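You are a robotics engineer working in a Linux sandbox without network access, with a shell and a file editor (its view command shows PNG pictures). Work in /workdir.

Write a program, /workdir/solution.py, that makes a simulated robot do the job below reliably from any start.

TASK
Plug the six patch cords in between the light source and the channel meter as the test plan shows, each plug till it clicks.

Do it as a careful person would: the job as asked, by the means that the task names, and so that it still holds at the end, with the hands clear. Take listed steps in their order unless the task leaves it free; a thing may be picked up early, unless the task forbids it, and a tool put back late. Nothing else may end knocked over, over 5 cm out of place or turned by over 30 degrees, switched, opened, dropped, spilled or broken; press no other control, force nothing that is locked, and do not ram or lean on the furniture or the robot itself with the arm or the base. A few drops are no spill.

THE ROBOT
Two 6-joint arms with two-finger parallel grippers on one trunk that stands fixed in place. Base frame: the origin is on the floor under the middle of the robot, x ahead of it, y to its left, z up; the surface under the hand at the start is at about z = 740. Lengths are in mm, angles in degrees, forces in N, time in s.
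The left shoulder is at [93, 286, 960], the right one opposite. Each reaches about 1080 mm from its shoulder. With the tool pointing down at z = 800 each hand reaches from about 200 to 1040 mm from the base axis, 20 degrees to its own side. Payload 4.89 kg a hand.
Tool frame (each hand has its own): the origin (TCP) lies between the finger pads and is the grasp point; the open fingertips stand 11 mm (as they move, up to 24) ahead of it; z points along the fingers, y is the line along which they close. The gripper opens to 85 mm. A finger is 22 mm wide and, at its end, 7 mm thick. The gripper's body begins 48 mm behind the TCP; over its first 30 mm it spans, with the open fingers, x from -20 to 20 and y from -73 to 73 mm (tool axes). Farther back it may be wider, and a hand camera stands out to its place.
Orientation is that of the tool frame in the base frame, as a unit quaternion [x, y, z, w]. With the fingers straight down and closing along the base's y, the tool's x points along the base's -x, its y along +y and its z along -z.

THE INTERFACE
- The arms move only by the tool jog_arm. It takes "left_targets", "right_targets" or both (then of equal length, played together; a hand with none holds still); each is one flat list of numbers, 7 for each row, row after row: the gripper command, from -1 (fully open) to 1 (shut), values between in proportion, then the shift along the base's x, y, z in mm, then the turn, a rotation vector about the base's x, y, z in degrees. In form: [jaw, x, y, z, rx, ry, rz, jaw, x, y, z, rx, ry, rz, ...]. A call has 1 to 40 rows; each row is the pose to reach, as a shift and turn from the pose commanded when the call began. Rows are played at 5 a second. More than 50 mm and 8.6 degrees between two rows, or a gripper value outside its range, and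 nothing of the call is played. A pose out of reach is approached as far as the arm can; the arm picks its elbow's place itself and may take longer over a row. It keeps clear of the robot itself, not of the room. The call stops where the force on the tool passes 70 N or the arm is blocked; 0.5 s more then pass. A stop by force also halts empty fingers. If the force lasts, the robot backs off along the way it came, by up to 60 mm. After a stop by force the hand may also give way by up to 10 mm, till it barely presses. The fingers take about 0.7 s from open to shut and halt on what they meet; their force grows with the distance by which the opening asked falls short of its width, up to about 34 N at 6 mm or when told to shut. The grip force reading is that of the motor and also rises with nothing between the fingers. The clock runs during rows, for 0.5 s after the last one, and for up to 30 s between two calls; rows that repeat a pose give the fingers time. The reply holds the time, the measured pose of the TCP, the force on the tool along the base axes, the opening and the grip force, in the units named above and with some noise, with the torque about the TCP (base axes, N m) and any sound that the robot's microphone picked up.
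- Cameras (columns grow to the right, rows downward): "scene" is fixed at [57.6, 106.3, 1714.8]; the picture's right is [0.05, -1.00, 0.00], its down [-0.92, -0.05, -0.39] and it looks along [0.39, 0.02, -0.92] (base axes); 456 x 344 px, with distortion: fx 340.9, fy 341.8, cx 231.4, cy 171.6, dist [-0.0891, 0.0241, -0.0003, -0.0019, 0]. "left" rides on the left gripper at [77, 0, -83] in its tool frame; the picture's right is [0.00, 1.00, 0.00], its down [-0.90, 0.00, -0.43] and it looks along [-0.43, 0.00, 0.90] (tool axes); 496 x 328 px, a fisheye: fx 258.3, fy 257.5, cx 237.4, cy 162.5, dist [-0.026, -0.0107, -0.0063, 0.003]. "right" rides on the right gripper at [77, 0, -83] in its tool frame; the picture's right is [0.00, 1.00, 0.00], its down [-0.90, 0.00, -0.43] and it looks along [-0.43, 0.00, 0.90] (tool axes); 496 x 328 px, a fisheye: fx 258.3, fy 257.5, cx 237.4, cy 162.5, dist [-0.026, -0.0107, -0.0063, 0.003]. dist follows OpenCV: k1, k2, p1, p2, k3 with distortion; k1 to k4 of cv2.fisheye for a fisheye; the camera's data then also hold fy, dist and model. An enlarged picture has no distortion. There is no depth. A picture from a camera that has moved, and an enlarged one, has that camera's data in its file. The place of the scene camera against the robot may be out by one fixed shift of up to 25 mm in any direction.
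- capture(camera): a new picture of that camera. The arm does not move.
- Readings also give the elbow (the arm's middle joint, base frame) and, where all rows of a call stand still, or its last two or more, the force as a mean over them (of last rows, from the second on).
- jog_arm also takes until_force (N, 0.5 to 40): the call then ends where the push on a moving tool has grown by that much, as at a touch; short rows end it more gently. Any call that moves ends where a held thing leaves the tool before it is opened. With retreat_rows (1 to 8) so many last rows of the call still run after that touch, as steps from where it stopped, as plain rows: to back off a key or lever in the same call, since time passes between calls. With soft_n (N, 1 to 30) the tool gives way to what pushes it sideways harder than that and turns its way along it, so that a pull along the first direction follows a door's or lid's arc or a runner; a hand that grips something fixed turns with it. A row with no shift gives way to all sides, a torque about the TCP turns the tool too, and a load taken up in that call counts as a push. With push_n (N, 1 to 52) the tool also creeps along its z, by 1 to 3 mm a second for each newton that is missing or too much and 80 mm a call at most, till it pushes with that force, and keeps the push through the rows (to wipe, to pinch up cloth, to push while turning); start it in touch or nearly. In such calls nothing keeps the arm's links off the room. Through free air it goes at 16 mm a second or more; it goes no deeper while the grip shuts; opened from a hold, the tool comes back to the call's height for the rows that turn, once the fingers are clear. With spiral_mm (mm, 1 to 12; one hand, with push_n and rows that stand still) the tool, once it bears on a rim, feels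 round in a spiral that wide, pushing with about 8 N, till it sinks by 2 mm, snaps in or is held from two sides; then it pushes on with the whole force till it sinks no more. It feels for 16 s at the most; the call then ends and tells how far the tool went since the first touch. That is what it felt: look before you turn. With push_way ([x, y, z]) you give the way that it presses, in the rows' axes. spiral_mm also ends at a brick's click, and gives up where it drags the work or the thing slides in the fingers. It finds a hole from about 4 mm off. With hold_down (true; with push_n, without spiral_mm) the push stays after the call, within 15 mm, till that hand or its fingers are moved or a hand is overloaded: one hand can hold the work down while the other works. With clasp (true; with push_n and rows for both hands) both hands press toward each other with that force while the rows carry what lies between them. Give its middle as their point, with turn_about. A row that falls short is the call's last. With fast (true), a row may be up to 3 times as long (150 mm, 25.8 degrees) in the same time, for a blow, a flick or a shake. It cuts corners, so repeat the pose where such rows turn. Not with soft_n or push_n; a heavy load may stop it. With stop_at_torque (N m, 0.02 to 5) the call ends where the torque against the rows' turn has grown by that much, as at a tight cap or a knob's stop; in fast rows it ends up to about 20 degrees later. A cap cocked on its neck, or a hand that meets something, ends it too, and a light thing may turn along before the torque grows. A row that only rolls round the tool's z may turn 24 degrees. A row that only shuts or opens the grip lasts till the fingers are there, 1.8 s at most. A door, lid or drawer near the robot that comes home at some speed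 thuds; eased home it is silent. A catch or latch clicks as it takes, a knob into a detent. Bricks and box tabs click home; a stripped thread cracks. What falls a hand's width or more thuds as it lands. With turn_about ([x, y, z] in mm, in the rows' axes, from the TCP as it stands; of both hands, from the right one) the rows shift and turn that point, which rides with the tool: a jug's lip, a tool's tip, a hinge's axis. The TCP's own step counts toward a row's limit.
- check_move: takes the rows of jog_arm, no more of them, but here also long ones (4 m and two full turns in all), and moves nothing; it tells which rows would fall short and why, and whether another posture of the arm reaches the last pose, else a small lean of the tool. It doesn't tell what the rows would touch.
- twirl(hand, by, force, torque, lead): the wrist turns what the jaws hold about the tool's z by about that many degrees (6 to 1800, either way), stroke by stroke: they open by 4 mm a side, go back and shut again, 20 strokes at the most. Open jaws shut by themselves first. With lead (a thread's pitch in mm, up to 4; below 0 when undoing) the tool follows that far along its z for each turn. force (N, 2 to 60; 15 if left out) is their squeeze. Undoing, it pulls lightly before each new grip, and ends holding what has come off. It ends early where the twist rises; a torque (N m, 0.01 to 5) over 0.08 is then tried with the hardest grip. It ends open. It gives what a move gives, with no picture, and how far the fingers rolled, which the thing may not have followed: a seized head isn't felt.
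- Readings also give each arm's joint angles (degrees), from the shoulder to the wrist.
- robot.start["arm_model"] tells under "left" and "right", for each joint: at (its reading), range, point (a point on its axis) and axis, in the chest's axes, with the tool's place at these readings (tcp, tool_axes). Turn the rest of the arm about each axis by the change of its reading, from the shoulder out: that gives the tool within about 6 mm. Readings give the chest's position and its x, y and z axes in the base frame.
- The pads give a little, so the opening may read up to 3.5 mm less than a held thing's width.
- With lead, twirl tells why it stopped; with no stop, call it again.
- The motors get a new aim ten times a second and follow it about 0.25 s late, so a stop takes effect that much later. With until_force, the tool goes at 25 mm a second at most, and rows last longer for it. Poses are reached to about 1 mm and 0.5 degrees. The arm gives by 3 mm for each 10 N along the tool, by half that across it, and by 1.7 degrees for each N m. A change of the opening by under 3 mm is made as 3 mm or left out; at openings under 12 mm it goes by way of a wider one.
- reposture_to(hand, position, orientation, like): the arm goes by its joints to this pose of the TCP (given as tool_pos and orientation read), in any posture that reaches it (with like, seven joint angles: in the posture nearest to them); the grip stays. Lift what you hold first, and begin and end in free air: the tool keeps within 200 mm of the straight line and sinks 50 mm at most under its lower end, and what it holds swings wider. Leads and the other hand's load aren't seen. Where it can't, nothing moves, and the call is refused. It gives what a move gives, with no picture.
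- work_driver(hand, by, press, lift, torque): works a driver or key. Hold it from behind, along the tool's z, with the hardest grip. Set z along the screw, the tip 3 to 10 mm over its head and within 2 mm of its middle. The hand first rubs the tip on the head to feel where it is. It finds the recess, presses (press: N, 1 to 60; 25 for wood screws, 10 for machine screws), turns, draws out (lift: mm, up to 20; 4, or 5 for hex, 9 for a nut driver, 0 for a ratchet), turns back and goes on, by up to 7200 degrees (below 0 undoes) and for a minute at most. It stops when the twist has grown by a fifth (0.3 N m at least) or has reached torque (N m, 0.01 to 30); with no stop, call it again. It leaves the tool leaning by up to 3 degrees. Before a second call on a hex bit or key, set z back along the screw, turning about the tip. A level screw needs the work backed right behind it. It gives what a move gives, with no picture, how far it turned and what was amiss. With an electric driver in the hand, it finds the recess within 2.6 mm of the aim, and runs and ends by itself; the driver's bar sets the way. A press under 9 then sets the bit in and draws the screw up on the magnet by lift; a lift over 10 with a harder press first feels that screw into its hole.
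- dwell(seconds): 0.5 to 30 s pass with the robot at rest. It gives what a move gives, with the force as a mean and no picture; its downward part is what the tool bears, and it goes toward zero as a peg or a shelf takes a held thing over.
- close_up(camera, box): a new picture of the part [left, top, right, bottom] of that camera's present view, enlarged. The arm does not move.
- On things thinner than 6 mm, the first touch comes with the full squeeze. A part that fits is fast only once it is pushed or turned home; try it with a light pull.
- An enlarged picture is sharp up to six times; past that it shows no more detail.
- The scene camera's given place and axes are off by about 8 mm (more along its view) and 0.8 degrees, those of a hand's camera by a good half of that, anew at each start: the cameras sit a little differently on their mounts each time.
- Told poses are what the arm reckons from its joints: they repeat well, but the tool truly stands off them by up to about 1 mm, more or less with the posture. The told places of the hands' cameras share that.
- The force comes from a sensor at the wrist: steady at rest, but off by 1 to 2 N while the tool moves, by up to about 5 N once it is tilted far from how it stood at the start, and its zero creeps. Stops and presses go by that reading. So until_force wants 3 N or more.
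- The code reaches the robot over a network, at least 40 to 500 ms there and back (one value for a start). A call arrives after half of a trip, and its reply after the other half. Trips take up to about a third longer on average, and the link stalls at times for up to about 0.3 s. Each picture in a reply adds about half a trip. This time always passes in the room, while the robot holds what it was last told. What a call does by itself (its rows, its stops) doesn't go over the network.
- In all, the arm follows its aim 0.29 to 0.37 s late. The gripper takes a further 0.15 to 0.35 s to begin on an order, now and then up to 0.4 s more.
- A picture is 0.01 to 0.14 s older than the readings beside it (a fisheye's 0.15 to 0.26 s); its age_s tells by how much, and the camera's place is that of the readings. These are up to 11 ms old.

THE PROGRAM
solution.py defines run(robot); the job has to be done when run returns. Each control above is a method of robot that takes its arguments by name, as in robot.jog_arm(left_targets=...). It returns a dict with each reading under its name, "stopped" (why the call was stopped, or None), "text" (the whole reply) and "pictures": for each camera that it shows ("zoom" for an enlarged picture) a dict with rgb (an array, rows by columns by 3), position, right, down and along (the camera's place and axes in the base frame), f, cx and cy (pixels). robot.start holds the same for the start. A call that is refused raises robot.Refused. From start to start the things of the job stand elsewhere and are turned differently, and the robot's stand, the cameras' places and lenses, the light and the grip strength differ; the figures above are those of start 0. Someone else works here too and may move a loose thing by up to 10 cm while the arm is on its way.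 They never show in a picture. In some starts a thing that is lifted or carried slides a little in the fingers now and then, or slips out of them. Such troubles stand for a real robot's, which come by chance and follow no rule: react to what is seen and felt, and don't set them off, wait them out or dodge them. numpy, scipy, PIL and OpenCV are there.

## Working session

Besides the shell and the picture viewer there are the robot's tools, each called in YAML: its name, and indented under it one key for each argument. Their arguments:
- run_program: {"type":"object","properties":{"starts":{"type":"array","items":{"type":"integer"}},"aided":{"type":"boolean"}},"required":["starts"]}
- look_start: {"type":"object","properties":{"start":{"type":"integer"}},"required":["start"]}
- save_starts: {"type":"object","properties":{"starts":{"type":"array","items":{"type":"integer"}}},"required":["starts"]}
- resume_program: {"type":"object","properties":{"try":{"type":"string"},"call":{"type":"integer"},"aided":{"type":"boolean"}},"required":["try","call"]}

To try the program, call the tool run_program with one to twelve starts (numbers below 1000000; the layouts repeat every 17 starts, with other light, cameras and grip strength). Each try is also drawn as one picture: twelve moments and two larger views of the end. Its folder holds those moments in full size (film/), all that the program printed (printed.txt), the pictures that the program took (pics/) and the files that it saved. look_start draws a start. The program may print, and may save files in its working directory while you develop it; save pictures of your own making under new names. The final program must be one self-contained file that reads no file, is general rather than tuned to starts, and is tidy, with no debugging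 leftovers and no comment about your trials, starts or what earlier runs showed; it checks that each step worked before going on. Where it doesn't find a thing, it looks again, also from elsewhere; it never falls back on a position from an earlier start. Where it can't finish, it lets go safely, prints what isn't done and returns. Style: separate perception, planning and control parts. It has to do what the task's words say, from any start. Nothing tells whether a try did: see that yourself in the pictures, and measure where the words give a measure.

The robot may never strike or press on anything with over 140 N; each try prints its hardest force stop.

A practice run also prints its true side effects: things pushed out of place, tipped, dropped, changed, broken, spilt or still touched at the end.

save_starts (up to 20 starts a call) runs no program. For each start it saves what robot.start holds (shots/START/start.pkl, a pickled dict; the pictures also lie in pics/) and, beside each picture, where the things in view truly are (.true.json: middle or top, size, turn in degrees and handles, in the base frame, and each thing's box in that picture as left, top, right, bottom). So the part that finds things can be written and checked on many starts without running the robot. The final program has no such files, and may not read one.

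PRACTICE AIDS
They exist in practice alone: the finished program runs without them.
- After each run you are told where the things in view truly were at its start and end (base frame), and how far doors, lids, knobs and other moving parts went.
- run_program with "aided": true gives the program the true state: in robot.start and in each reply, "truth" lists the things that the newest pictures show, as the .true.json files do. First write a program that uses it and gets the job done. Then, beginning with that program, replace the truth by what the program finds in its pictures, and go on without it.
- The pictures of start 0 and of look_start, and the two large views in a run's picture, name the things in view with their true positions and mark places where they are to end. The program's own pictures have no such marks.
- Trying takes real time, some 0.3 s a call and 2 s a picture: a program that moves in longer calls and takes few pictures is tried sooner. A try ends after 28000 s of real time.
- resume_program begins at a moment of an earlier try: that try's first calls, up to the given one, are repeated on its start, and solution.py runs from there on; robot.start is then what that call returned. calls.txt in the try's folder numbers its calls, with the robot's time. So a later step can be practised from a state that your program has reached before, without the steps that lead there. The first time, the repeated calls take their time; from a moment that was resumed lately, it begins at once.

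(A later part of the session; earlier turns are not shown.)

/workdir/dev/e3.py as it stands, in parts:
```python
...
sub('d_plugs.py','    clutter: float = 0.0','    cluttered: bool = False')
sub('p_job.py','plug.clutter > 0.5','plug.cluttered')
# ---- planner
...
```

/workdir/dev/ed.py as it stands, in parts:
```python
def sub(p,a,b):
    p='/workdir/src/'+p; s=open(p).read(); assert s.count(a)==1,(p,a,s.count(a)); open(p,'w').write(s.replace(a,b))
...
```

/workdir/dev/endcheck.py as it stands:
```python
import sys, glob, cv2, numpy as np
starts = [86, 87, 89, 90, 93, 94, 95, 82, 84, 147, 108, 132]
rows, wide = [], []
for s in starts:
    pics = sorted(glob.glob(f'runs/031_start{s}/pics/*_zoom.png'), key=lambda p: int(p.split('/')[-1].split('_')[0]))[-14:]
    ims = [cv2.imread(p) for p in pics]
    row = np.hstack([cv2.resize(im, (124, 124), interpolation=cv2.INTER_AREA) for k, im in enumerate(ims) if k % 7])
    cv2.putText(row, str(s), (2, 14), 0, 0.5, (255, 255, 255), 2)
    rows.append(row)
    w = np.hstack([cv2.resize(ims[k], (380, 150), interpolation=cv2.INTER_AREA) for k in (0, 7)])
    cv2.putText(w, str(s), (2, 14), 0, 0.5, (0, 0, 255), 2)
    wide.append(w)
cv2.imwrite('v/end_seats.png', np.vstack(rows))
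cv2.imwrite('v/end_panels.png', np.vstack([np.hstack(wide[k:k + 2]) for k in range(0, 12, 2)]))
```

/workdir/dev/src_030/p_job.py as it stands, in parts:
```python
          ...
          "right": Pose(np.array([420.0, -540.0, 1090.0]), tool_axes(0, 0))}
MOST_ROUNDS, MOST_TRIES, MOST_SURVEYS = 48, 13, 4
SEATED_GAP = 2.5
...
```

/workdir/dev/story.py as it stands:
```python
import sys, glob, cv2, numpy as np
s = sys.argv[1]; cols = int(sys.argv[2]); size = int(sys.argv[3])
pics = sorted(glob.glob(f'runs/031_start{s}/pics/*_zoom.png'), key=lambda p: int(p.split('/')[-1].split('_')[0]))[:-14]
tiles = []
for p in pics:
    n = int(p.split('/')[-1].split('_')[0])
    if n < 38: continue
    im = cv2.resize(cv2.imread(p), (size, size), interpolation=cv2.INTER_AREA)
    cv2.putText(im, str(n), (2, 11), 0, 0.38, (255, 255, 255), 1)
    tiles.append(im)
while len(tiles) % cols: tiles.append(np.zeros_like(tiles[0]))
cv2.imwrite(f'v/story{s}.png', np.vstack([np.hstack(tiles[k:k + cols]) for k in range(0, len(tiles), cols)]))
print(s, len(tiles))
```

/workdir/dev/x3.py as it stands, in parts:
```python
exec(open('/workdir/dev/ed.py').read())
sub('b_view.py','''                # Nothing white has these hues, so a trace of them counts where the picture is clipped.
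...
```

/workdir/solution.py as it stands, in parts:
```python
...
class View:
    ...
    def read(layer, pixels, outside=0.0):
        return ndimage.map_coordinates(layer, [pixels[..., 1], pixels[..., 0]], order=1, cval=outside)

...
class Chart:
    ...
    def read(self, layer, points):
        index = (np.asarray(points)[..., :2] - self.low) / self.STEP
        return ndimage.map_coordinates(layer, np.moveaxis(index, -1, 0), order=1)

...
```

View /workdir/runs/031_start147/film.png

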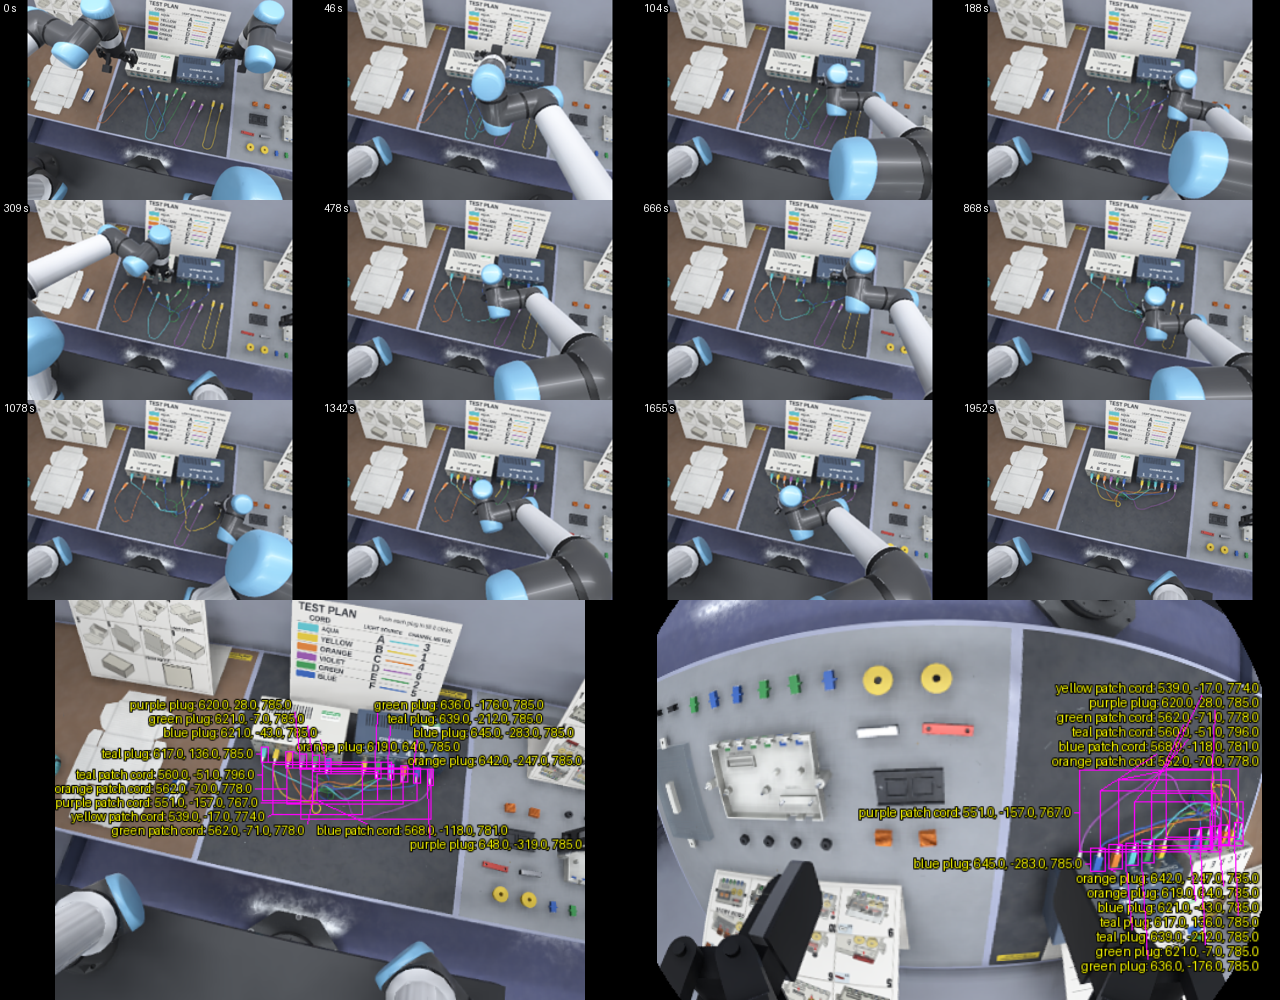

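View /workdir/v/story147.png

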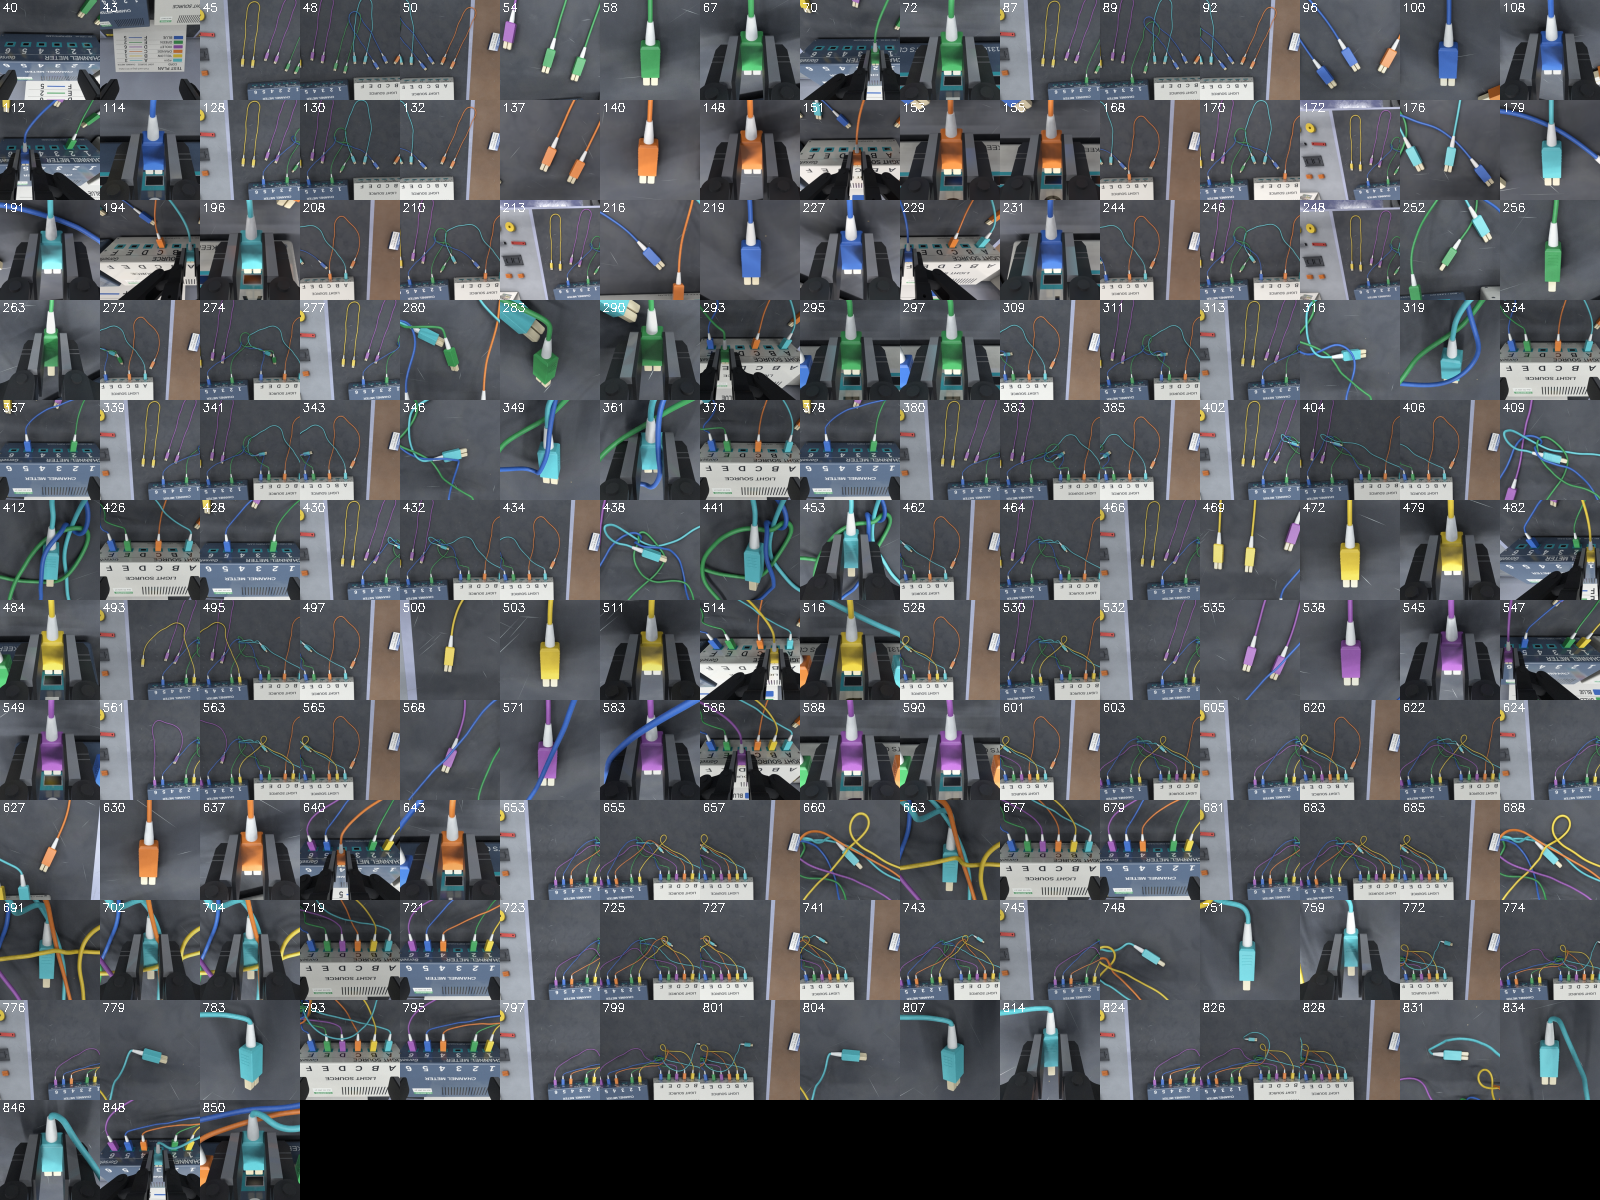

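View /workdir/v/story94.png

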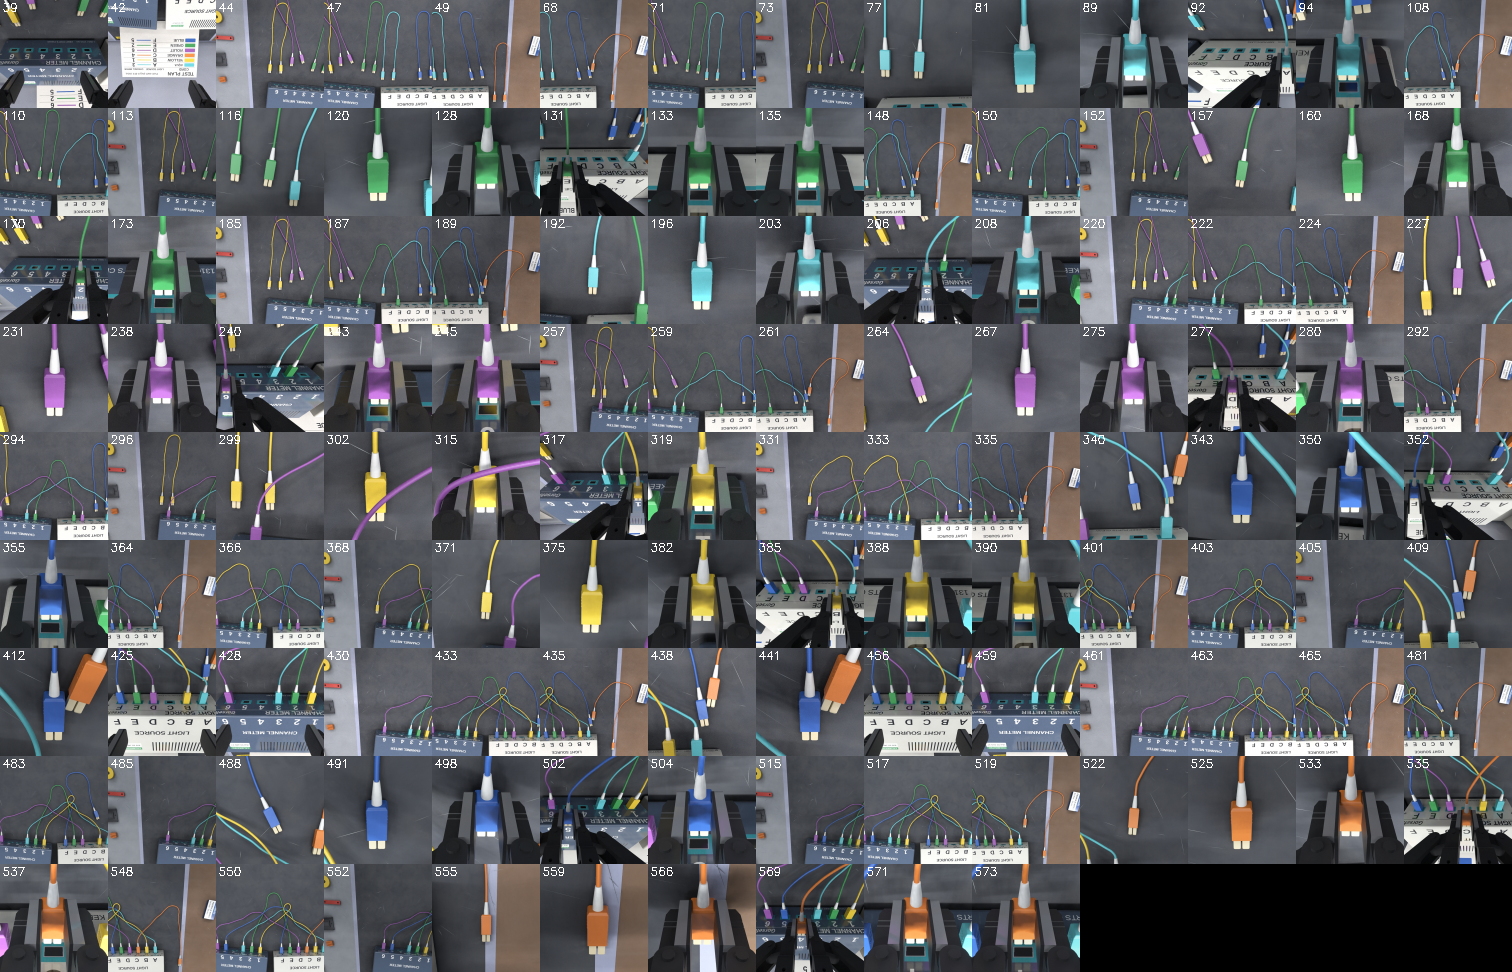

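View /workdir/v/story95.png

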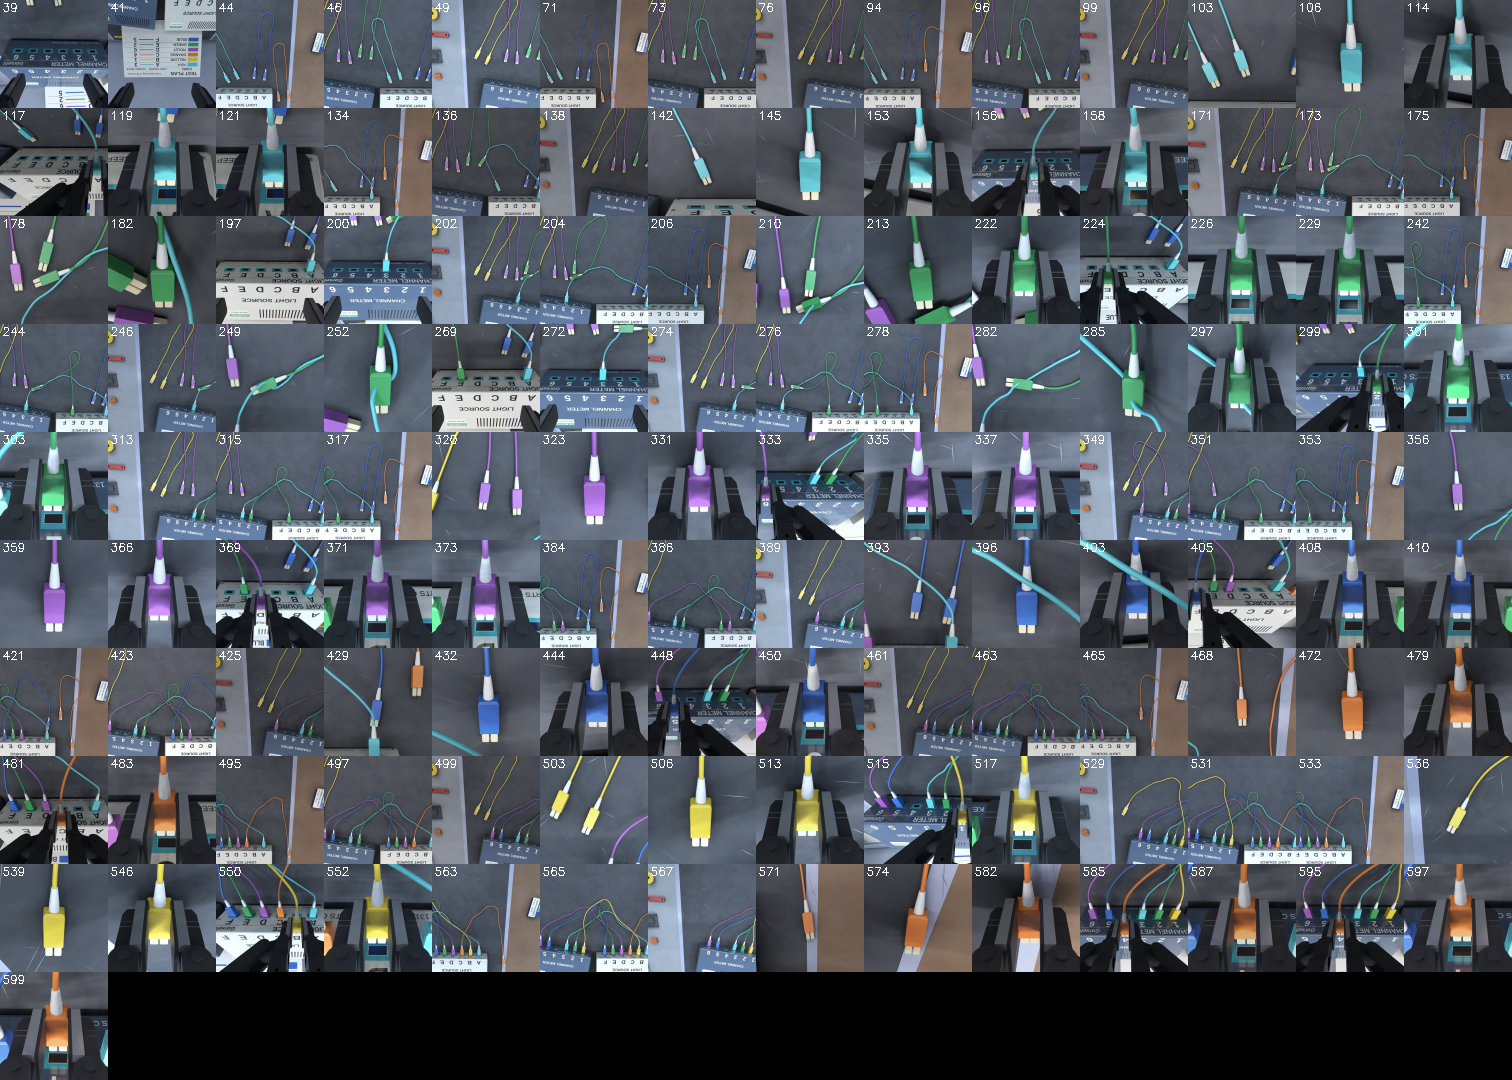

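```bash
cd /workdir && python3 - <<'E'
exec(open('/workdir/dev/ed.py').read())
sub('p_job.py',"MOST_ROUNDS, MOST_TRIES, MOST_SURVEYS = 48, 13, 4","MOST_ROUNDS, MOST_TRIES, MOST_SURVEYS = 60, 24, 4")
E
dev/build.sh final && python3 dev/lint.py && diff solution.py dev/solution_final_031.py; cp solution.py dev/solution_final_032.py; for s in 164 181 102 105 109 114 134 111 112 104 99 125; do ls -d runs/*_start$s 2>/dev/null; done
```

```text
1954 solution.py
max line 120
1734c1734
< MOST_ROUNDS, MOST_TRIES, MOST_SURVEYS = 60, 24, 4
---
> MOST_ROUNDS, MOST_TRIES, MOST_SURVEYS = 48, 13, 4
```

run_program:
  starts: [164,181,102,105,109,114,134,111,112,104,99,125]

```text
start 164: the program ran to its end; ended at 1419 s after 605 calls; force stops 0; side effects: none; picture: runs/032_start164/film.png
truly, at the start (base frame, mm): orange patch cord middle [436.0, 207.0, 742.0]; orange plug middle [569.0, 171.0, 745.0], turned -115.0 degrees; orange plug middle [549.0, 127.0, 745.0], turned -115.0 degrees; blue patch cord middle [449.0, -31.0, 745.0]; blue plug middle [547.0, 65.0, 745.0], turned -58.0 degrees; blue plug middle [576.0, 25.0, 745.0], turned -55.0 degrees; teal patch cord middle [412.0, -37.0, 744.0]; teal plug middle [547.0, -22.0, 745.0], turned -101.0 degrees; teal plug middle [546.0, -74.0, 745.0], turned -84.0 degrees; green patch cord middle [456.0, -96.0, 743.0]; green plug middle [592.0, -115.0, 745.0], turned -106.0 degrees; green plug middle [579.0, -161.0, 745.0], turned -107.0 degrees; purple patch cord middle [405.0, -204.0, 742.0]; purple plug middle [543.0, -218.0, 745.0], turned -106.0 degrees; purple plug middle [530.0, -264.0, 745.0], turned -106.0 degrees; yellow patch cord middle [424.0, -337.0, 742.0]
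truly, at the end (base frame, mm): orange patch cord middle [528.0, -87.0, 761.0]; orange plug middle [642.0, -248.0, 785.0], turned -86.0 degrees; orange plug middle [619.0, 64.0, 785.0], turned -88.0 degrees; blue patch cord middle [570.0, -155.0, 773.0]; blue plug middle [645.0, -284.0, 785.0], turned -87.0 degrees; blue plug middle [622.0, -44.0, 785.0], turned -87.0 degrees; teal patch cord middle [545.0, -34.0, 771.0]; teal plug middle [617.0, 136.0, 785.0], turned -88.0 degrees; teal plug middle [639.0, -212.0, 785.0], turned -86.0 degrees; green patch cord middle [557.0, -103.0, 783.0]; green plug middle [621.0, -8.0, 785.0], turned -87.0 degrees; green plug middle [637.0, -176.0, 785.0], turned -86.0 degrees; purple patch cord middle [563.0, -158.0, 768.0]; purple plug middle [620.0, 28.0, 785.0], turned -88.0 degrees; purple plug middle [648.0, -320.0, 785.0], turned -86.0 degrees; yellow patch cord middle [533.0, -32.0, 760.0]
All six cords are plugged in as the test plan shows.

start 181: the program ran to its end; ended at 1060 s after 497 calls; force stops 0; side effects: none; picture: runs/032_start181/film.png
truly, at the start (base frame, mm): orange patch cord middle [436.0, 207.0, 742.0]; orange plug middle [569.0, 171.0, 745.0], turned -115.0 degrees; orange plug middle [549.0, 127.0, 745.0], turned -115.0 degrees; blue patch cord middle [449.0, -31.0, 745.0]; blue plug middle [547.0, 65.0, 745.0], turned -58.0 degrees; blue plug middle [576.0, 25.0, 745.0], turned -55.0 degrees; teal patch cord middle [412.0, -37.0, 744.0]; teal plug middle [547.0, -22.0, 745.0], turned -101.0 degrees; teal plug middle [546.0, -74.0, 745.0], turned -84.0 degrees; green patch cord middle [456.0, -96.0, 743.0]; green plug middle [592.0, -115.0, 745.0], turned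 -106.0 degrees; green plug middle [579.0, -161.0, 745.0], turned -107.0 degrees; purple patch cord middle [405.0, -204.0, 742.0]; purple plug middle [543.0, -218.0, 745.0], turned -106.0 degrees; purple plug middle [530.0, -264.0, 745.0], turned -106.0 degrees; yellow patch cord middle [424.0, -337.0, 742.0]
truly, at the end (base frame, mm): orange patch cord middle [532.0, -93.0, 765.0]; orange plug middle [642.0, -248.0, 785.0], turned -86.0 degrees; orange plug middle [618.0, 63.0, 785.0], turned -88.0 degrees; blue patch cord middle [554.0, -146.0, 763.0]; blue plug middle [645.0, -284.0, 785.0], turned -86.0 degrees; blue plug middle [622.0, -45.0, 785.0], turned -88.0 degrees; teal patch cord middle [542.0, -55.0, 767.0]; teal plug middle [615.0, 134.0, 785.0], turned -85.0 degrees; teal plug middle [639.0, -212.0, 785.0], turned -87.0 degrees; green patch cord middle [531.0, -106.0, 760.0]; green plug middle [621.0, -9.0, 785.0], turned -87.0 degrees; green plug middle [637.0, -176.0, 785.0], turned -86.0 degrees; purple patch cord middle [545.0, -155.0, 759.0]; purple plug middle [620.0, 27.0, 785.0], turned -87.0 degrees; purple plug middle [648.0, -320.0, 785.0], turned -86.0 degrees; yellow patch cord middle [512.0, -43.0, 766.0]
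All six cords are plugged in as the test plan shows.

start 102: the program ran to its end; ended at 1055 s after 476 calls; force stops 0; side effects: none; picture: runs/032_start102/film.png
truly, at the start (base frame, mm): orange patch cord middle [318.0, 304.0, 742.0]; orange plug middle [455.0, 322.0, 745.0], turned -93.0 degrees; orange plug middle [452.0, 274.0, 745.0], turned -93.0 degrees; blue patch cord middle [347.0, 202.0, 742.0]; blue plug middle [484.0, 220.0, 745.0], turned -93.0 degrees; blue plug middle [481.0, 172.0, 745.0], turned -93.0 degrees; teal patch cord middle [306.0, 76.0, 742.0]; teal plug middle [433.0, 129.0, 745.0], turned -77.0 degrees; teal plug middle [444.0, 82.0, 745.0], turned -77.0 degrees; green patch cord middle [315.0, -65.0, 742.0]; green plug middle [421.0, 22.0, 745.0], turned -67.0 degrees; green plug middle [446.0, -20.0, 745.0], turned -62.0 degrees; purple patch cord middle [329.0, -77.0, 743.0]; purple plug middle [467.0, -68.0, 745.0], turned -98.0 degrees; purple plug middle [461.0, -117.0, 745.0], turned -95.0 degrees; yellow patch cord middle [333.0, -243.0, 742.0]
truly, at the end (base frame, mm): orange patch cord middle [414.0, 61.0, 762.0]; orange plug middle [527.0, 206.0, 785.0], turned -89.0 degrees; orange plug middle [517.0, -95.0, 785.0], turned -92.0 degrees; blue patch cord middle [432.0, 7.0, 763.0]; blue plug middle [516.0, -131.0, 785.0], turned -92.0 degrees; blue plug middle [529.0, 98.0, 785.0], turned -89.0 degrees; teal patch cord middle [430.0, 110.0, 759.0]; teal plug middle [526.0, 278.0, 785.0], turned -89.0 degrees; teal plug middle [518.0, -59.0, 785.0], turned -93.0 degrees; green patch cord middle [422.0, 37.0, 760.0]; green plug middle [528.0, 134.0, 785.0], turned -88.0 degrees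; green plug middle [519.0, -23.0, 785.0], turned -92.0 degrees; purple patch cord middle [435.0, 4.0, 761.0]; purple plug middle [528.0, 170.0, 785.0], turned -89.0 degrees; purple plug middle [515.0, -167.0, 785.0], turned -92.0 degrees; yellow patch cord middle [402.0, 121.0, 759.0]
All six cords are plugged in as the test plan shows.

start 105: the program ran to its end; ended at 992 s after 455 calls; force stops 0; side effects: none; picture: runs/032_start105/film.png
truly, at the start (base frame, mm): orange patch cord middle [354.0, 334.0, 742.0]; orange plug middle [482.0, 384.0, 745.0], turned -78.0 degrees; orange plug middle [492.0, 337.0, 745.0], turned -78.0 degrees; blue patch cord middle [356.0, 261.0, 743.0]; blue plug middle [489.0, 228.0, 745.0], turned -111.0 degrees; blue plug middle [472.0, 184.0, 745.0], turned -112.0 degrees; teal patch cord middle [359.0, 76.0, 744.0]; teal plug middle [482.0, 132.0, 745.0], turned -79.0 degrees; teal plug middle [498.0, 87.0, 745.0], turned -77.0 degrees; green patch cord middle [364.0, 44.0, 742.0]; green plug middle [499.0, 43.0, 745.0], turned -93.0 degrees; green plug middle [495.0, -5.0, 745.0], turned -102.0 degrees; purple patch cord middle [334.0, -34.0, 742.0]; purple plug middle [469.0, -61.0, 745.0], turned -111.0 degrees; purple plug middle [452.0, -106.0, 745.0], turned -111.0 degrees; yellow patch cord middle [262.0, -240.0, 742.0]
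truly, at the end (base frame, mm): orange patch cord middle [446.0, 50.0, 770.0]; orange plug middle [541.0, -106.0, 785.0], turned -88.0 degrees; orange plug middle [534.0, 208.0, 785.0], turned -90.0 degrees; blue patch cord middle [441.0, -16.0, 762.0]; blue plug middle [543.0, -142.0, 785.0], turned -87.0 degrees; blue plug middle [534.0, 100.0, 785.0], turned -90.0 degrees; teal patch cord middle [453.0, 86.0, 761.0]; teal plug middle [534.0, 280.0, 785.0], turned -89.0 degrees; teal plug middle [539.0, -70.0, 785.0], turned -87.0 degrees; green patch cord middle [415.0, 41.0, 754.0]; green plug middle [534.0, 136.0, 785.0], turned -90.0 degrees; green plug middle [537.0, -34.0, 785.0], turned -87.0 degrees; purple patch cord middle [451.0, -13.0, 761.0]; purple plug middle [534.0, 172.0, 785.0], turned -89.0 degrees; purple plug middle [545.0, -178.0, 785.0], turned -87.0 degrees; yellow patch cord middle [420.0, 110.0, 768.0]
All six cords are plugged in as the test plan shows.

start 109: the program ran to its end; ended at 1257 s after 517 calls; force stops 0; side effects: none; picture: runs/032_start109/film.png
truly, at the start (base frame, mm): orange patch cord middle [331.0, 243.0, 742.0]; orange plug middle [466.0, 269.0, 745.0], turned -89.0 degrees; orange plug middle [467.0, 221.0, 745.0], turned -89.0 degrees; blue patch cord middle [301.0, 180.0, 743.0]; blue plug middle [439.0, 188.0, 745.0], turned -96.0 degrees; blue plug middle [433.0, 140.0, 745.0], turned -98.0 degrees; teal patch cord middle [337.0, 117.0, 742.0]; teal plug middle [470.0, 80.0, 745.0], turned -115.0 degrees; teal plug middle [449.0, 36.0, 745.0], turned -117.0 degrees; green patch cord middle [286.0, -15.0, 742.0]; green plug middle [424.0, -14.0, 745.0], turned -99.0 degrees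; green plug middle [416.0, -61.0, 745.0], turned -100.0 degrees; purple patch cord middle [280.0, -130.0, 743.0]; purple plug middle [418.0, -110.0, 745.0], turned -92.0 degrees; purple plug middle [414.0, -158.0, 746.0], turned -92.0 degrees; yellow patch cord middle [344.0, -175.0, 742.0]
truly, at the end (base frame, mm): orange patch cord middle [430.0, 7.0, 763.0]; orange plug middle [531.0, -158.0, 785.0], turned -95.0 degrees; orange plug middle [531.0, 154.0, 785.0], turned -86.0 degrees; blue patch cord middle [423.0, -52.0, 764.0]; blue plug middle [528.0, -193.0, 785.0], turned -96.0 degrees; blue plug middle [538.0, 46.0, 785.0], turned -87.0 degrees; teal patch cord middle [443.0, 50.0, 766.0]; teal plug middle [527.0, 226.0, 785.0], turned -86.0 degrees; teal plug middle [534.0, -122.0, 785.0], turned -95.0 degrees; green patch cord middle [411.0, -13.0, 756.0]; green plug middle [535.0, 82.0, 785.0], turned -85.0 degrees; green plug middle [537.0, -86.0, 785.0], turned -95.0 degrees; purple patch cord middle [443.0, -51.0, 758.0]; purple plug middle [533.0, 118.0, 785.0], turned -86.0 degrees; purple plug middle [525.0, -229.0, 785.0], turned -96.0 degrees; yellow patch cord middle [431.0, 65.0, 764.0]
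All six cords are plugged in as the test plan shows.

start 114: the program ran to its end; ended at 1012 s after 485 calls; force stops 0; side effects: none; picture: runs/032_start114/film.png
truly, at the start (base frame, mm): orange patch cord middle [446.0, 254.0, 742.0]; orange plug middle [581.0, 282.0, 745.0], turned -88.0 degrees; orange plug middle [582.0, 234.0, 745.0], turned -88.0 degrees; blue patch cord middle [399.0, 92.0, 743.0]; blue plug middle [518.0, 165.0, 745.0], turned -68.0 degrees; blue plug middle [533.0, 120.0, 745.0], turned -71.0 degrees; teal patch cord middle [450.0, 53.0, 742.0]; teal plug middle [587.0, 71.0, 745.0], turned -92.0 degrees; teal plug middle [585.0, 23.0, 745.0], turned -93.0 degrees; green patch cord middle [386.0, -6.0, 743.0]; green plug middle [516.0, -11.0, 745.0], turned -97.0 degrees; green plug middle [516.0, -57.0, 745.0], turned -123.0 degrees; purple patch cord middle [424.0, -53.0, 743.0]; purple plug middle [542.0, -99.0, 745.0], turned -105.0 degrees; purple plug middle [534.0, -144.0, 745.0], turned -119.0 degrees; yellow patch cord middle [385.0, -224.0, 742.0]
truly, at the end (base frame, mm): orange patch cord middle [533.0, 16.0, 766.0]; orange plug middle [631.0, -144.0, 785.0], turned -95.0 degrees; orange plug middle [634.0, 158.0, 785.0], turned -90.0 degrees; blue patch cord middle [528.0, -62.0, 761.0]; blue plug middle [629.0, -180.0, 785.0], turned -94.0 degrees; blue plug middle [634.0, 50.0, 785.0], turned -89.0 degrees; teal patch cord middle [537.0, 62.0, 760.0]; teal plug middle [634.0, 230.0, 785.0], turned -90.0 degrees; teal plug middle [634.0, -108.0, 785.0], turned -94.0 degrees; green patch cord middle [538.0, -20.0, 770.0]; green plug middle [634.0, 86.0, 785.0], turned -90.0 degrees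; green plug middle [636.0, -72.0, 785.0], turned 85.0 degrees; purple patch cord middle [590.0, -54.0, 772.0]; purple plug middle [634.0, 122.0, 785.0], turned -89.0 degrees; purple plug middle [626.0, -216.0, 785.0], turned -94.0 degrees; yellow patch cord middle [519.0, 65.0, 772.0]
All six cords are plugged in as the test plan shows.

start 134: the program ran to its end; ended at 973 s after 478 calls; force stops 0; side effects: none; picture: runs/032_start134/film.png
truly, at the start (base frame, mm): orange patch cord middle [316.0, 233.0, 742.0]; orange plug middle [452.0, 253.0, 745.0], turned -92.0 degrees; orange plug middle [451.0, 205.0, 745.0], turned -92.0 degrees; blue patch cord middle [357.0, 114.0, 743.0]; blue plug middle [487.0, 159.0, 745.0], turned -81.0 degrees; blue plug middle [495.0, 112.0, 745.0], turned -82.0 degrees; teal patch cord middle [362.0, 72.0, 742.0]; teal plug middle [500.0, 69.0, 745.0], turned -101.0 degrees; teal plug middle [490.0, 23.0, 745.0], turned -102.0 degrees; green patch cord middle [294.0, -65.0, 743.0]; green plug middle [423.0, -19.0, 745.0], turned -83.0 degrees; green plug middle [433.0, -65.0, 746.0], turned -83.0 degrees; purple patch cord middle [342.0, -85.0, 743.0]; purple plug middle [476.0, -116.0, 745.0], turned -113.0 degrees; purple plug middle [458.0, -161.0, 745.0], turned -112.0 degrees; yellow patch cord middle [323.0, -288.0, 742.0]
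truly, at the end (base frame, mm): orange patch cord middle [436.0, 11.0, 769.0]; orange plug middle [521.0, -152.0, 785.0], turned -99.0 degrees; orange plug middle [534.0, 158.0, 785.0], turned -90.0 degrees; blue patch cord middle [420.0, -44.0, 766.0]; blue plug middle [516.0, -188.0, 785.0], turned -99.0 degrees; blue plug middle [534.0, 50.0, 785.0], turned -90.0 degrees; teal patch cord middle [444.0, 59.0, 757.0]; teal plug middle [534.0, 230.0, 785.0], turned -90.0 degrees; teal plug middle [526.0, -117.0, 785.0], turned -99.0 degrees; green patch cord middle [409.0, -15.0, 757.0]; green plug middle [534.0, 86.0, 785.0], turned -89.0 degrees; green plug middle [531.0, -81.0, 785.0], turned -98.0 degrees; purple patch cord middle [428.0, -40.0, 761.0]; purple plug middle [534.0, 122.0, 785.0], turned -90.0 degrees; purple plug middle [511.0, -224.0, 785.0], turned -99.0 degrees; yellow patch cord middle [420.0, 65.0, 779.0]
All six cords are plugged in as the test plan shows.

start 111: the program ran to its end; ended at 1063 s after 497 calls; force stops 0; side effects: none; picture: runs/032_start111/film.png
truly, at the start (base frame, mm): orange patch cord middle [463.0, 320.0, 742.0]; orange plug middle [599.0, 343.0, 745.0], turned -90.0 degrees; orange plug middle [599.0, 295.0, 745.0], turned -90.0 degrees; blue patch cord middle [353.0, 189.0, 742.0]; blue plug middle [483.0, 236.0, 745.0], turned -80.0 degrees; blue plug middle [491.0, 189.0, 745.0], turned -80.0 degrees; teal patch cord middle [356.0, 57.0, 742.0]; teal plug middle [493.0, 74.0, 745.0], turned -93.0 degrees; teal plug middle [491.0, 26.0, 745.0], turned -93.0 degrees; green patch cord middle [323.0, -12.0, 742.0]; green plug middle [461.0, -11.0, 745.0], turned -99.0 degrees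; green plug middle [453.0, -58.0, 745.0], turned -99.0 degrees; purple patch cord middle [297.0, -172.0, 743.0]; purple plug middle [420.0, -114.0, 745.0], turned -70.0 degrees; purple plug middle [430.0, -154.0, 745.0], turned -93.0 degrees; yellow patch cord middle [326.0, -212.0, 742.0]
truly, at the end (base frame, mm): orange patch cord middle [422.0, 21.0, 764.0]; orange plug middle [520.0, -148.0, 785.0], turned -96.0 degrees; orange plug middle [531.0, 159.0, 785.0], turned -89.0 degrees; blue patch cord middle [421.0, -23.0, 763.0]; blue plug middle [517.0, -183.0, 785.0], turned -96.0 degrees; blue plug middle [533.0, 51.0, 785.0], turned -89.0 degrees; teal patch cord middle [436.0, 56.0, 758.0]; teal plug middle [530.0, 230.0, 785.0], turned -88.0 degrees; teal plug middle [524.0, -111.0, 785.0], turned -97.0 degrees; green patch cord middle [405.0, 12.0, 754.0]; green plug middle [532.0, 87.0, 785.0], turned -89.0 degrees; green plug middle [528.0, -76.0, 785.0], turned -96.0 degrees; purple patch cord middle [431.0, -52.0, 764.0]; purple plug middle [532.0, 123.0, 785.0], turned -88.0 degrees; purple plug middle [513.0, -219.0, 785.0], turned -96.0 degrees; yellow patch cord middle [428.0, 76.0, 760.0]
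All six cords are plugged in as the test plan shows.

start 112: the program ran to its end; ended at 1957 s after 793 calls; force stops 0; side effects: none; picture: runs/032_start112/film.png
truly, at the start (base frame, mm): orange patch cord middle [476.0, 302.0, 742.0]; orange plug middle [607.0, 344.0, 745.0], turned -82.0 degrees; orange plug middle [614.0, 297.0, 745.0], turned -82.0 degrees; blue patch cord middle [369.0, 231.0, 742.0]; blue plug middle [507.0, 233.0, 745.0], turned -99.0 degrees; blue plug middle [499.0, 186.0, 745.0], turned -99.0 degrees; teal patch cord middle [384.0, 31.0, 742.0]; teal plug middle [502.0, 102.0, 745.0], turned -70.0 degrees; teal plug middle [519.0, 57.0, 745.0], turned -68.0 degrees; green patch cord middle [276.0, -20.0, 742.0]; green plug middle [414.0, -21.0, 746.0], turned -97.0 degrees; green plug middle [405.0, -67.0, 745.0], turned -101.0 degrees; purple patch cord middle [293.0, -136.0, 743.0]; purple plug middle [432.0, -113.0, 745.0], turned -86.0 degrees; purple plug middle [424.0, -159.0, 745.0], turned -98.0 degrees; yellow patch cord middle [306.0, -193.0, 742.0]
truly, at the end (base frame, mm): orange patch cord middle [463.0, 10.0, 775.0]; orange plug middle [523.0, -144.0, 785.0], turned -99.0 degrees; orange plug middle [550.0, 158.0, 785.0], turned -89.0 degrees; blue patch cord middle [457.0, -37.0, 767.0]; blue plug middle [517.0, -180.0, 785.0], turned -99.0 degrees; blue plug middle [550.0, 50.0, 785.0], turned -90.0 degrees; teal patch cord middle [472.0, 51.0, 774.0]; teal plug middle [550.0, 230.0, 785.0], turned -89.0 degrees; teal plug middle [529.0, -108.0, 785.0], turned -101.0 degrees; green patch cord middle [480.0, 24.0, 781.0]; green plug middle [550.0, 87.0, 785.0], turned 90.0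 degrees; green plug middle [535.0, -72.0, 785.0], turned -101.0 degrees; purple patch cord middle [450.0, -32.0, 757.0]; purple plug middle [550.0, 122.0, 785.0], turned -90.0 degrees; purple plug middle [511.0, -215.0, 785.0], turned -100.0 degrees; yellow patch cord middle [475.0, 51.0, 764.0]
All six cords are plugged in as the test plan shows.

start 104: the program ran to its end; ended at 1102 s after 511 calls; force stops 0; side effects: none; picture: runs/032_start104/film.png
truly, at the start (base frame, mm): orange patch cord middle [325.0, 288.0, 742.0]; orange plug middle [458.0, 252.0, 745.0], turned -115.0 degrees; orange plug middle [437.0, 208.0, 745.0], turned -115.0 degrees; blue patch cord middle [314.0, 55.0, 742.0]; blue plug middle [427.0, 136.0, 745.0], turned -64.0 degrees; blue plug middle [445.0, 92.0, 745.0], turned -71.0 degrees; teal patch cord middle [291.0, 2.0, 743.0]; teal plug middle [420.0, 32.0, 745.0], turned -77.0 degrees; teal plug middle [432.0, -11.0, 745.0], turned -88.0 degrees; green patch cord middle [285.0, -102.0, 742.0]; green plug middle [421.0, -62.0, 745.0], turned -82.0 degrees; green plug middle [418.0, -109.0, 745.0], turned -89.0 degrees; purple patch cord middle [267.0, -150.0, 742.0]; purple plug middle [401.0, -152.0, 745.0], turned -89.0 degrees; purple plug middle [398.0, -196.0, 745.0], turned -100.0 degrees; yellow patch cord middle [364.0, -270.0, 742.0]
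truly, at the end (base frame, mm): orange patch cord middle [428.0, -44.0, 767.0]; orange plug middle [534.0, -198.0, 785.0], turned -90.0 degrees; orange plug middle [511.0, 115.0, 785.0], turned -91.0 degrees; blue patch cord middle [441.0, -112.0, 765.0]; blue plug middle [534.0, -234.0, 785.0], turned -91.0 degrees; blue plug middle [509.0, 8.0, 785.0], turned -90.0 degrees; teal patch cord middle [435.0, 10.0, 756.0]; teal plug middle [512.0, 187.0, 785.0], turned -90.0 degrees; teal plug middle [534.0, -162.0, 785.0], turned -91.0 degrees; green patch cord middle [398.0, -51.0, 755.0]; green plug middle [510.0, 43.0, 785.0], turned -91.0 degrees; green plug middle [534.0, -126.0, 785.0], turned -90.0 degrees; purple patch cord middle [430.0, -96.0, 760.0]; purple plug middle [510.0, 79.0, 785.0], turned -90.0 degrees; purple plug middle [534.0, -270.0, 785.0], turned -91.0 degrees; yellow patch cord middle [431.0, -7.0, 768.0]
All six cords are plugged in as the test plan shows.

start 99: the program ran to its end; ended at 1011 s after 452 calls; force stops 0; side effects: none; picture: runs/032_start99/film.png
truly, at the start (base frame, mm): orange patch cord middle [362.0, 250.0, 744.0]; orange plug middle [472.0, 334.0, 745.0], turned -69.0 degrees; orange plug middle [487.0, 292.0, 745.0], turned -81.0 degrees; blue patch cord middle [374.0, 245.0, 742.0]; blue plug middle [510.0, 235.0, 745.0], turned -102.0 degrees; blue plug middle [500.0, 189.0, 745.0], turned -103.0 degrees; teal patch cord middle [271.0, 157.0, 742.0]; teal plug middle [404.0, 192.0, 745.0], turned -85.0 degrees; teal plug middle [408.0, 144.0, 745.0], turned -85.0 degrees; green patch cord middle [313.0, 28.0, 742.0]; green plug middle [449.0, 52.0, 745.0], turned -90.0 degrees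; green plug middle [449.0, 4.0, 745.0], turned -90.0 degrees; purple patch cord middle [343.0, -76.0, 742.0]; purple plug middle [478.0, -50.0, 745.0], turned -89.0 degrees; purple plug middle [479.0, -98.0, 745.0], turned -89.0 degrees; yellow patch cord middle [258.0, -106.0, 743.0]
truly, at the end (base frame, mm): orange patch cord middle [441.0, 68.0, 772.0]; orange plug middle [514.0, -94.0, 785.0], turned -92.0 degrees; orange plug middle [549.0, 212.0, 785.0], turned -90.0 degrees; blue patch cord middle [420.0, 14.0, 764.0]; blue plug middle [513.0, -129.0, 785.0], turned -92.0 degrees; blue plug middle [547.0, 104.0, 785.0], turned -91.0 degrees; teal patch cord middle [438.0, 120.0, 762.0]; teal plug middle [550.0, 284.0, 785.0], turned -91.0 degrees; teal plug middle [515.0, -57.0, 785.0], turned -92.0 degrees; green patch cord middle [406.0, 67.0, 755.0]; green plug middle [547.0, 140.0, 785.0], turned -91.0 degrees; green plug middle [516.0, -21.0, 785.0], turned -92.0 degrees; purple patch cord middle [435.0, 11.0, 763.0]; purple plug middle [548.0, 176.0, 785.0], turned -91.0 degrees; purple plug middle [512.0, -165.0, 785.0], turned -92.0 degrees; yellow patch cord middle [418.0, 121.0, 763.0]
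All six cords are plugged in as the test plan shows.

start 125: the program ran to its end; ended at 984 s after 456 calls; force stops 0; side effects: none; picture: runs/032_start125/film.png
truly, at the start (base frame, mm): orange patch cord middle [400.0, 157.0, 742.0]; orange plug middle [506.0, 245.0, 745.0], turned -61.0 degrees; orange plug middle [530.0, 203.0, 745.0], turned -61.0 degrees; blue patch cord middle [366.0, 73.0, 742.0]; blue plug middle [501.0, 105.0, 745.0], turned -87.0 degrees; blue plug middle [503.0, 57.0, 745.0], turned -87.0 degrees; teal patch cord middle [396.0, -11.0, 742.0]; teal plug middle [531.0, 15.0, 745.0], turned -89.0 degrees; teal plug middle [532.0, -33.0, 745.0], turned -89.0 degrees; green patch cord middle [349.0, -77.0, 742.0]; green plug middle [486.0, -65.0, 745.0], turned -95.0 degrees; green plug middle [482.0, -112.0, 745.0], turned -95.0 degrees; purple patch cord middle [368.0, -171.0, 742.0]; purple plug middle [506.0, -162.0, 745.0], turned -96.0 degrees; purple plug middle [501.0, -210.0, 745.0], turned -96.0 degrees; yellow patch cord middle [346.0, -232.0, 742.0]
truly, at the end (base frame, mm): orange patch cord middle [487.0, -45.0, 770.0]; orange plug middle [588.0, -195.0, 785.0], turned -92.0 degrees; orange plug middle [584.0, 108.0, 785.0], turned -90.0 degrees; blue patch cord middle [483.0, -115.0, 755.0]; blue plug middle [587.0, -230.0, 785.0], turned -93.0 degrees; blue plug middle [584.0, 0.0, 785.0], turned -89.0 degrees; teal patch cord middle [561.0, -16.0, 790.0]; teal plug middle [584.0, 179.0, 785.0], turned -87.0 degrees; teal plug middle [589.0, -158.0, 785.0], turned -94.0 degrees; green patch cord middle [515.0, -95.0, 774.0]; green plug middle [584.0, 36.0, 785.0], turned -89.0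 degrees; green plug middle [591.0, -122.0, 785.0], turned -93.0 degrees; purple patch cord middle [521.0, -110.0, 775.0]; purple plug middle [584.0, 72.0, 785.0], turned -90.0 degrees; purple plug middle [585.0, -266.0, 785.0], turned -92.0 degrees; yellow patch cord middle [486.0, 24.0, 760.0]
All six cords are plugged in as the test plan shows.
```

```bash
cd /workdir && md5sum solution.py dev/solution_final_032.py runs/032_start125/solution.py && sed -i 's/runs\/031_/runs\/032_/; s/^starts = .*/starts = [164, 181, 102, 105, 109, 114, 134, 111, 112, 104, 99, 125]/' dev/endcheck.py dev/story.py && python3 dev/endcheck.py && python3 dev/story.py 112 16 100 && python3 dev/story.py 164 14 108 && cat runs/032_start*/printed.txt | sort | uniq -c
```

```text
9921d6f7ef1547d4dc39a492560837e9  solution.py
9921d6f7ef1547d4dc39a492560837e9  dev/solution_final_032.py
9921d6f7ef1547d4dc39a492560837e9  runs/032_start125/solution.py
112 176
164 140
     12 All six cords are plugged in as the test plan shows.
```

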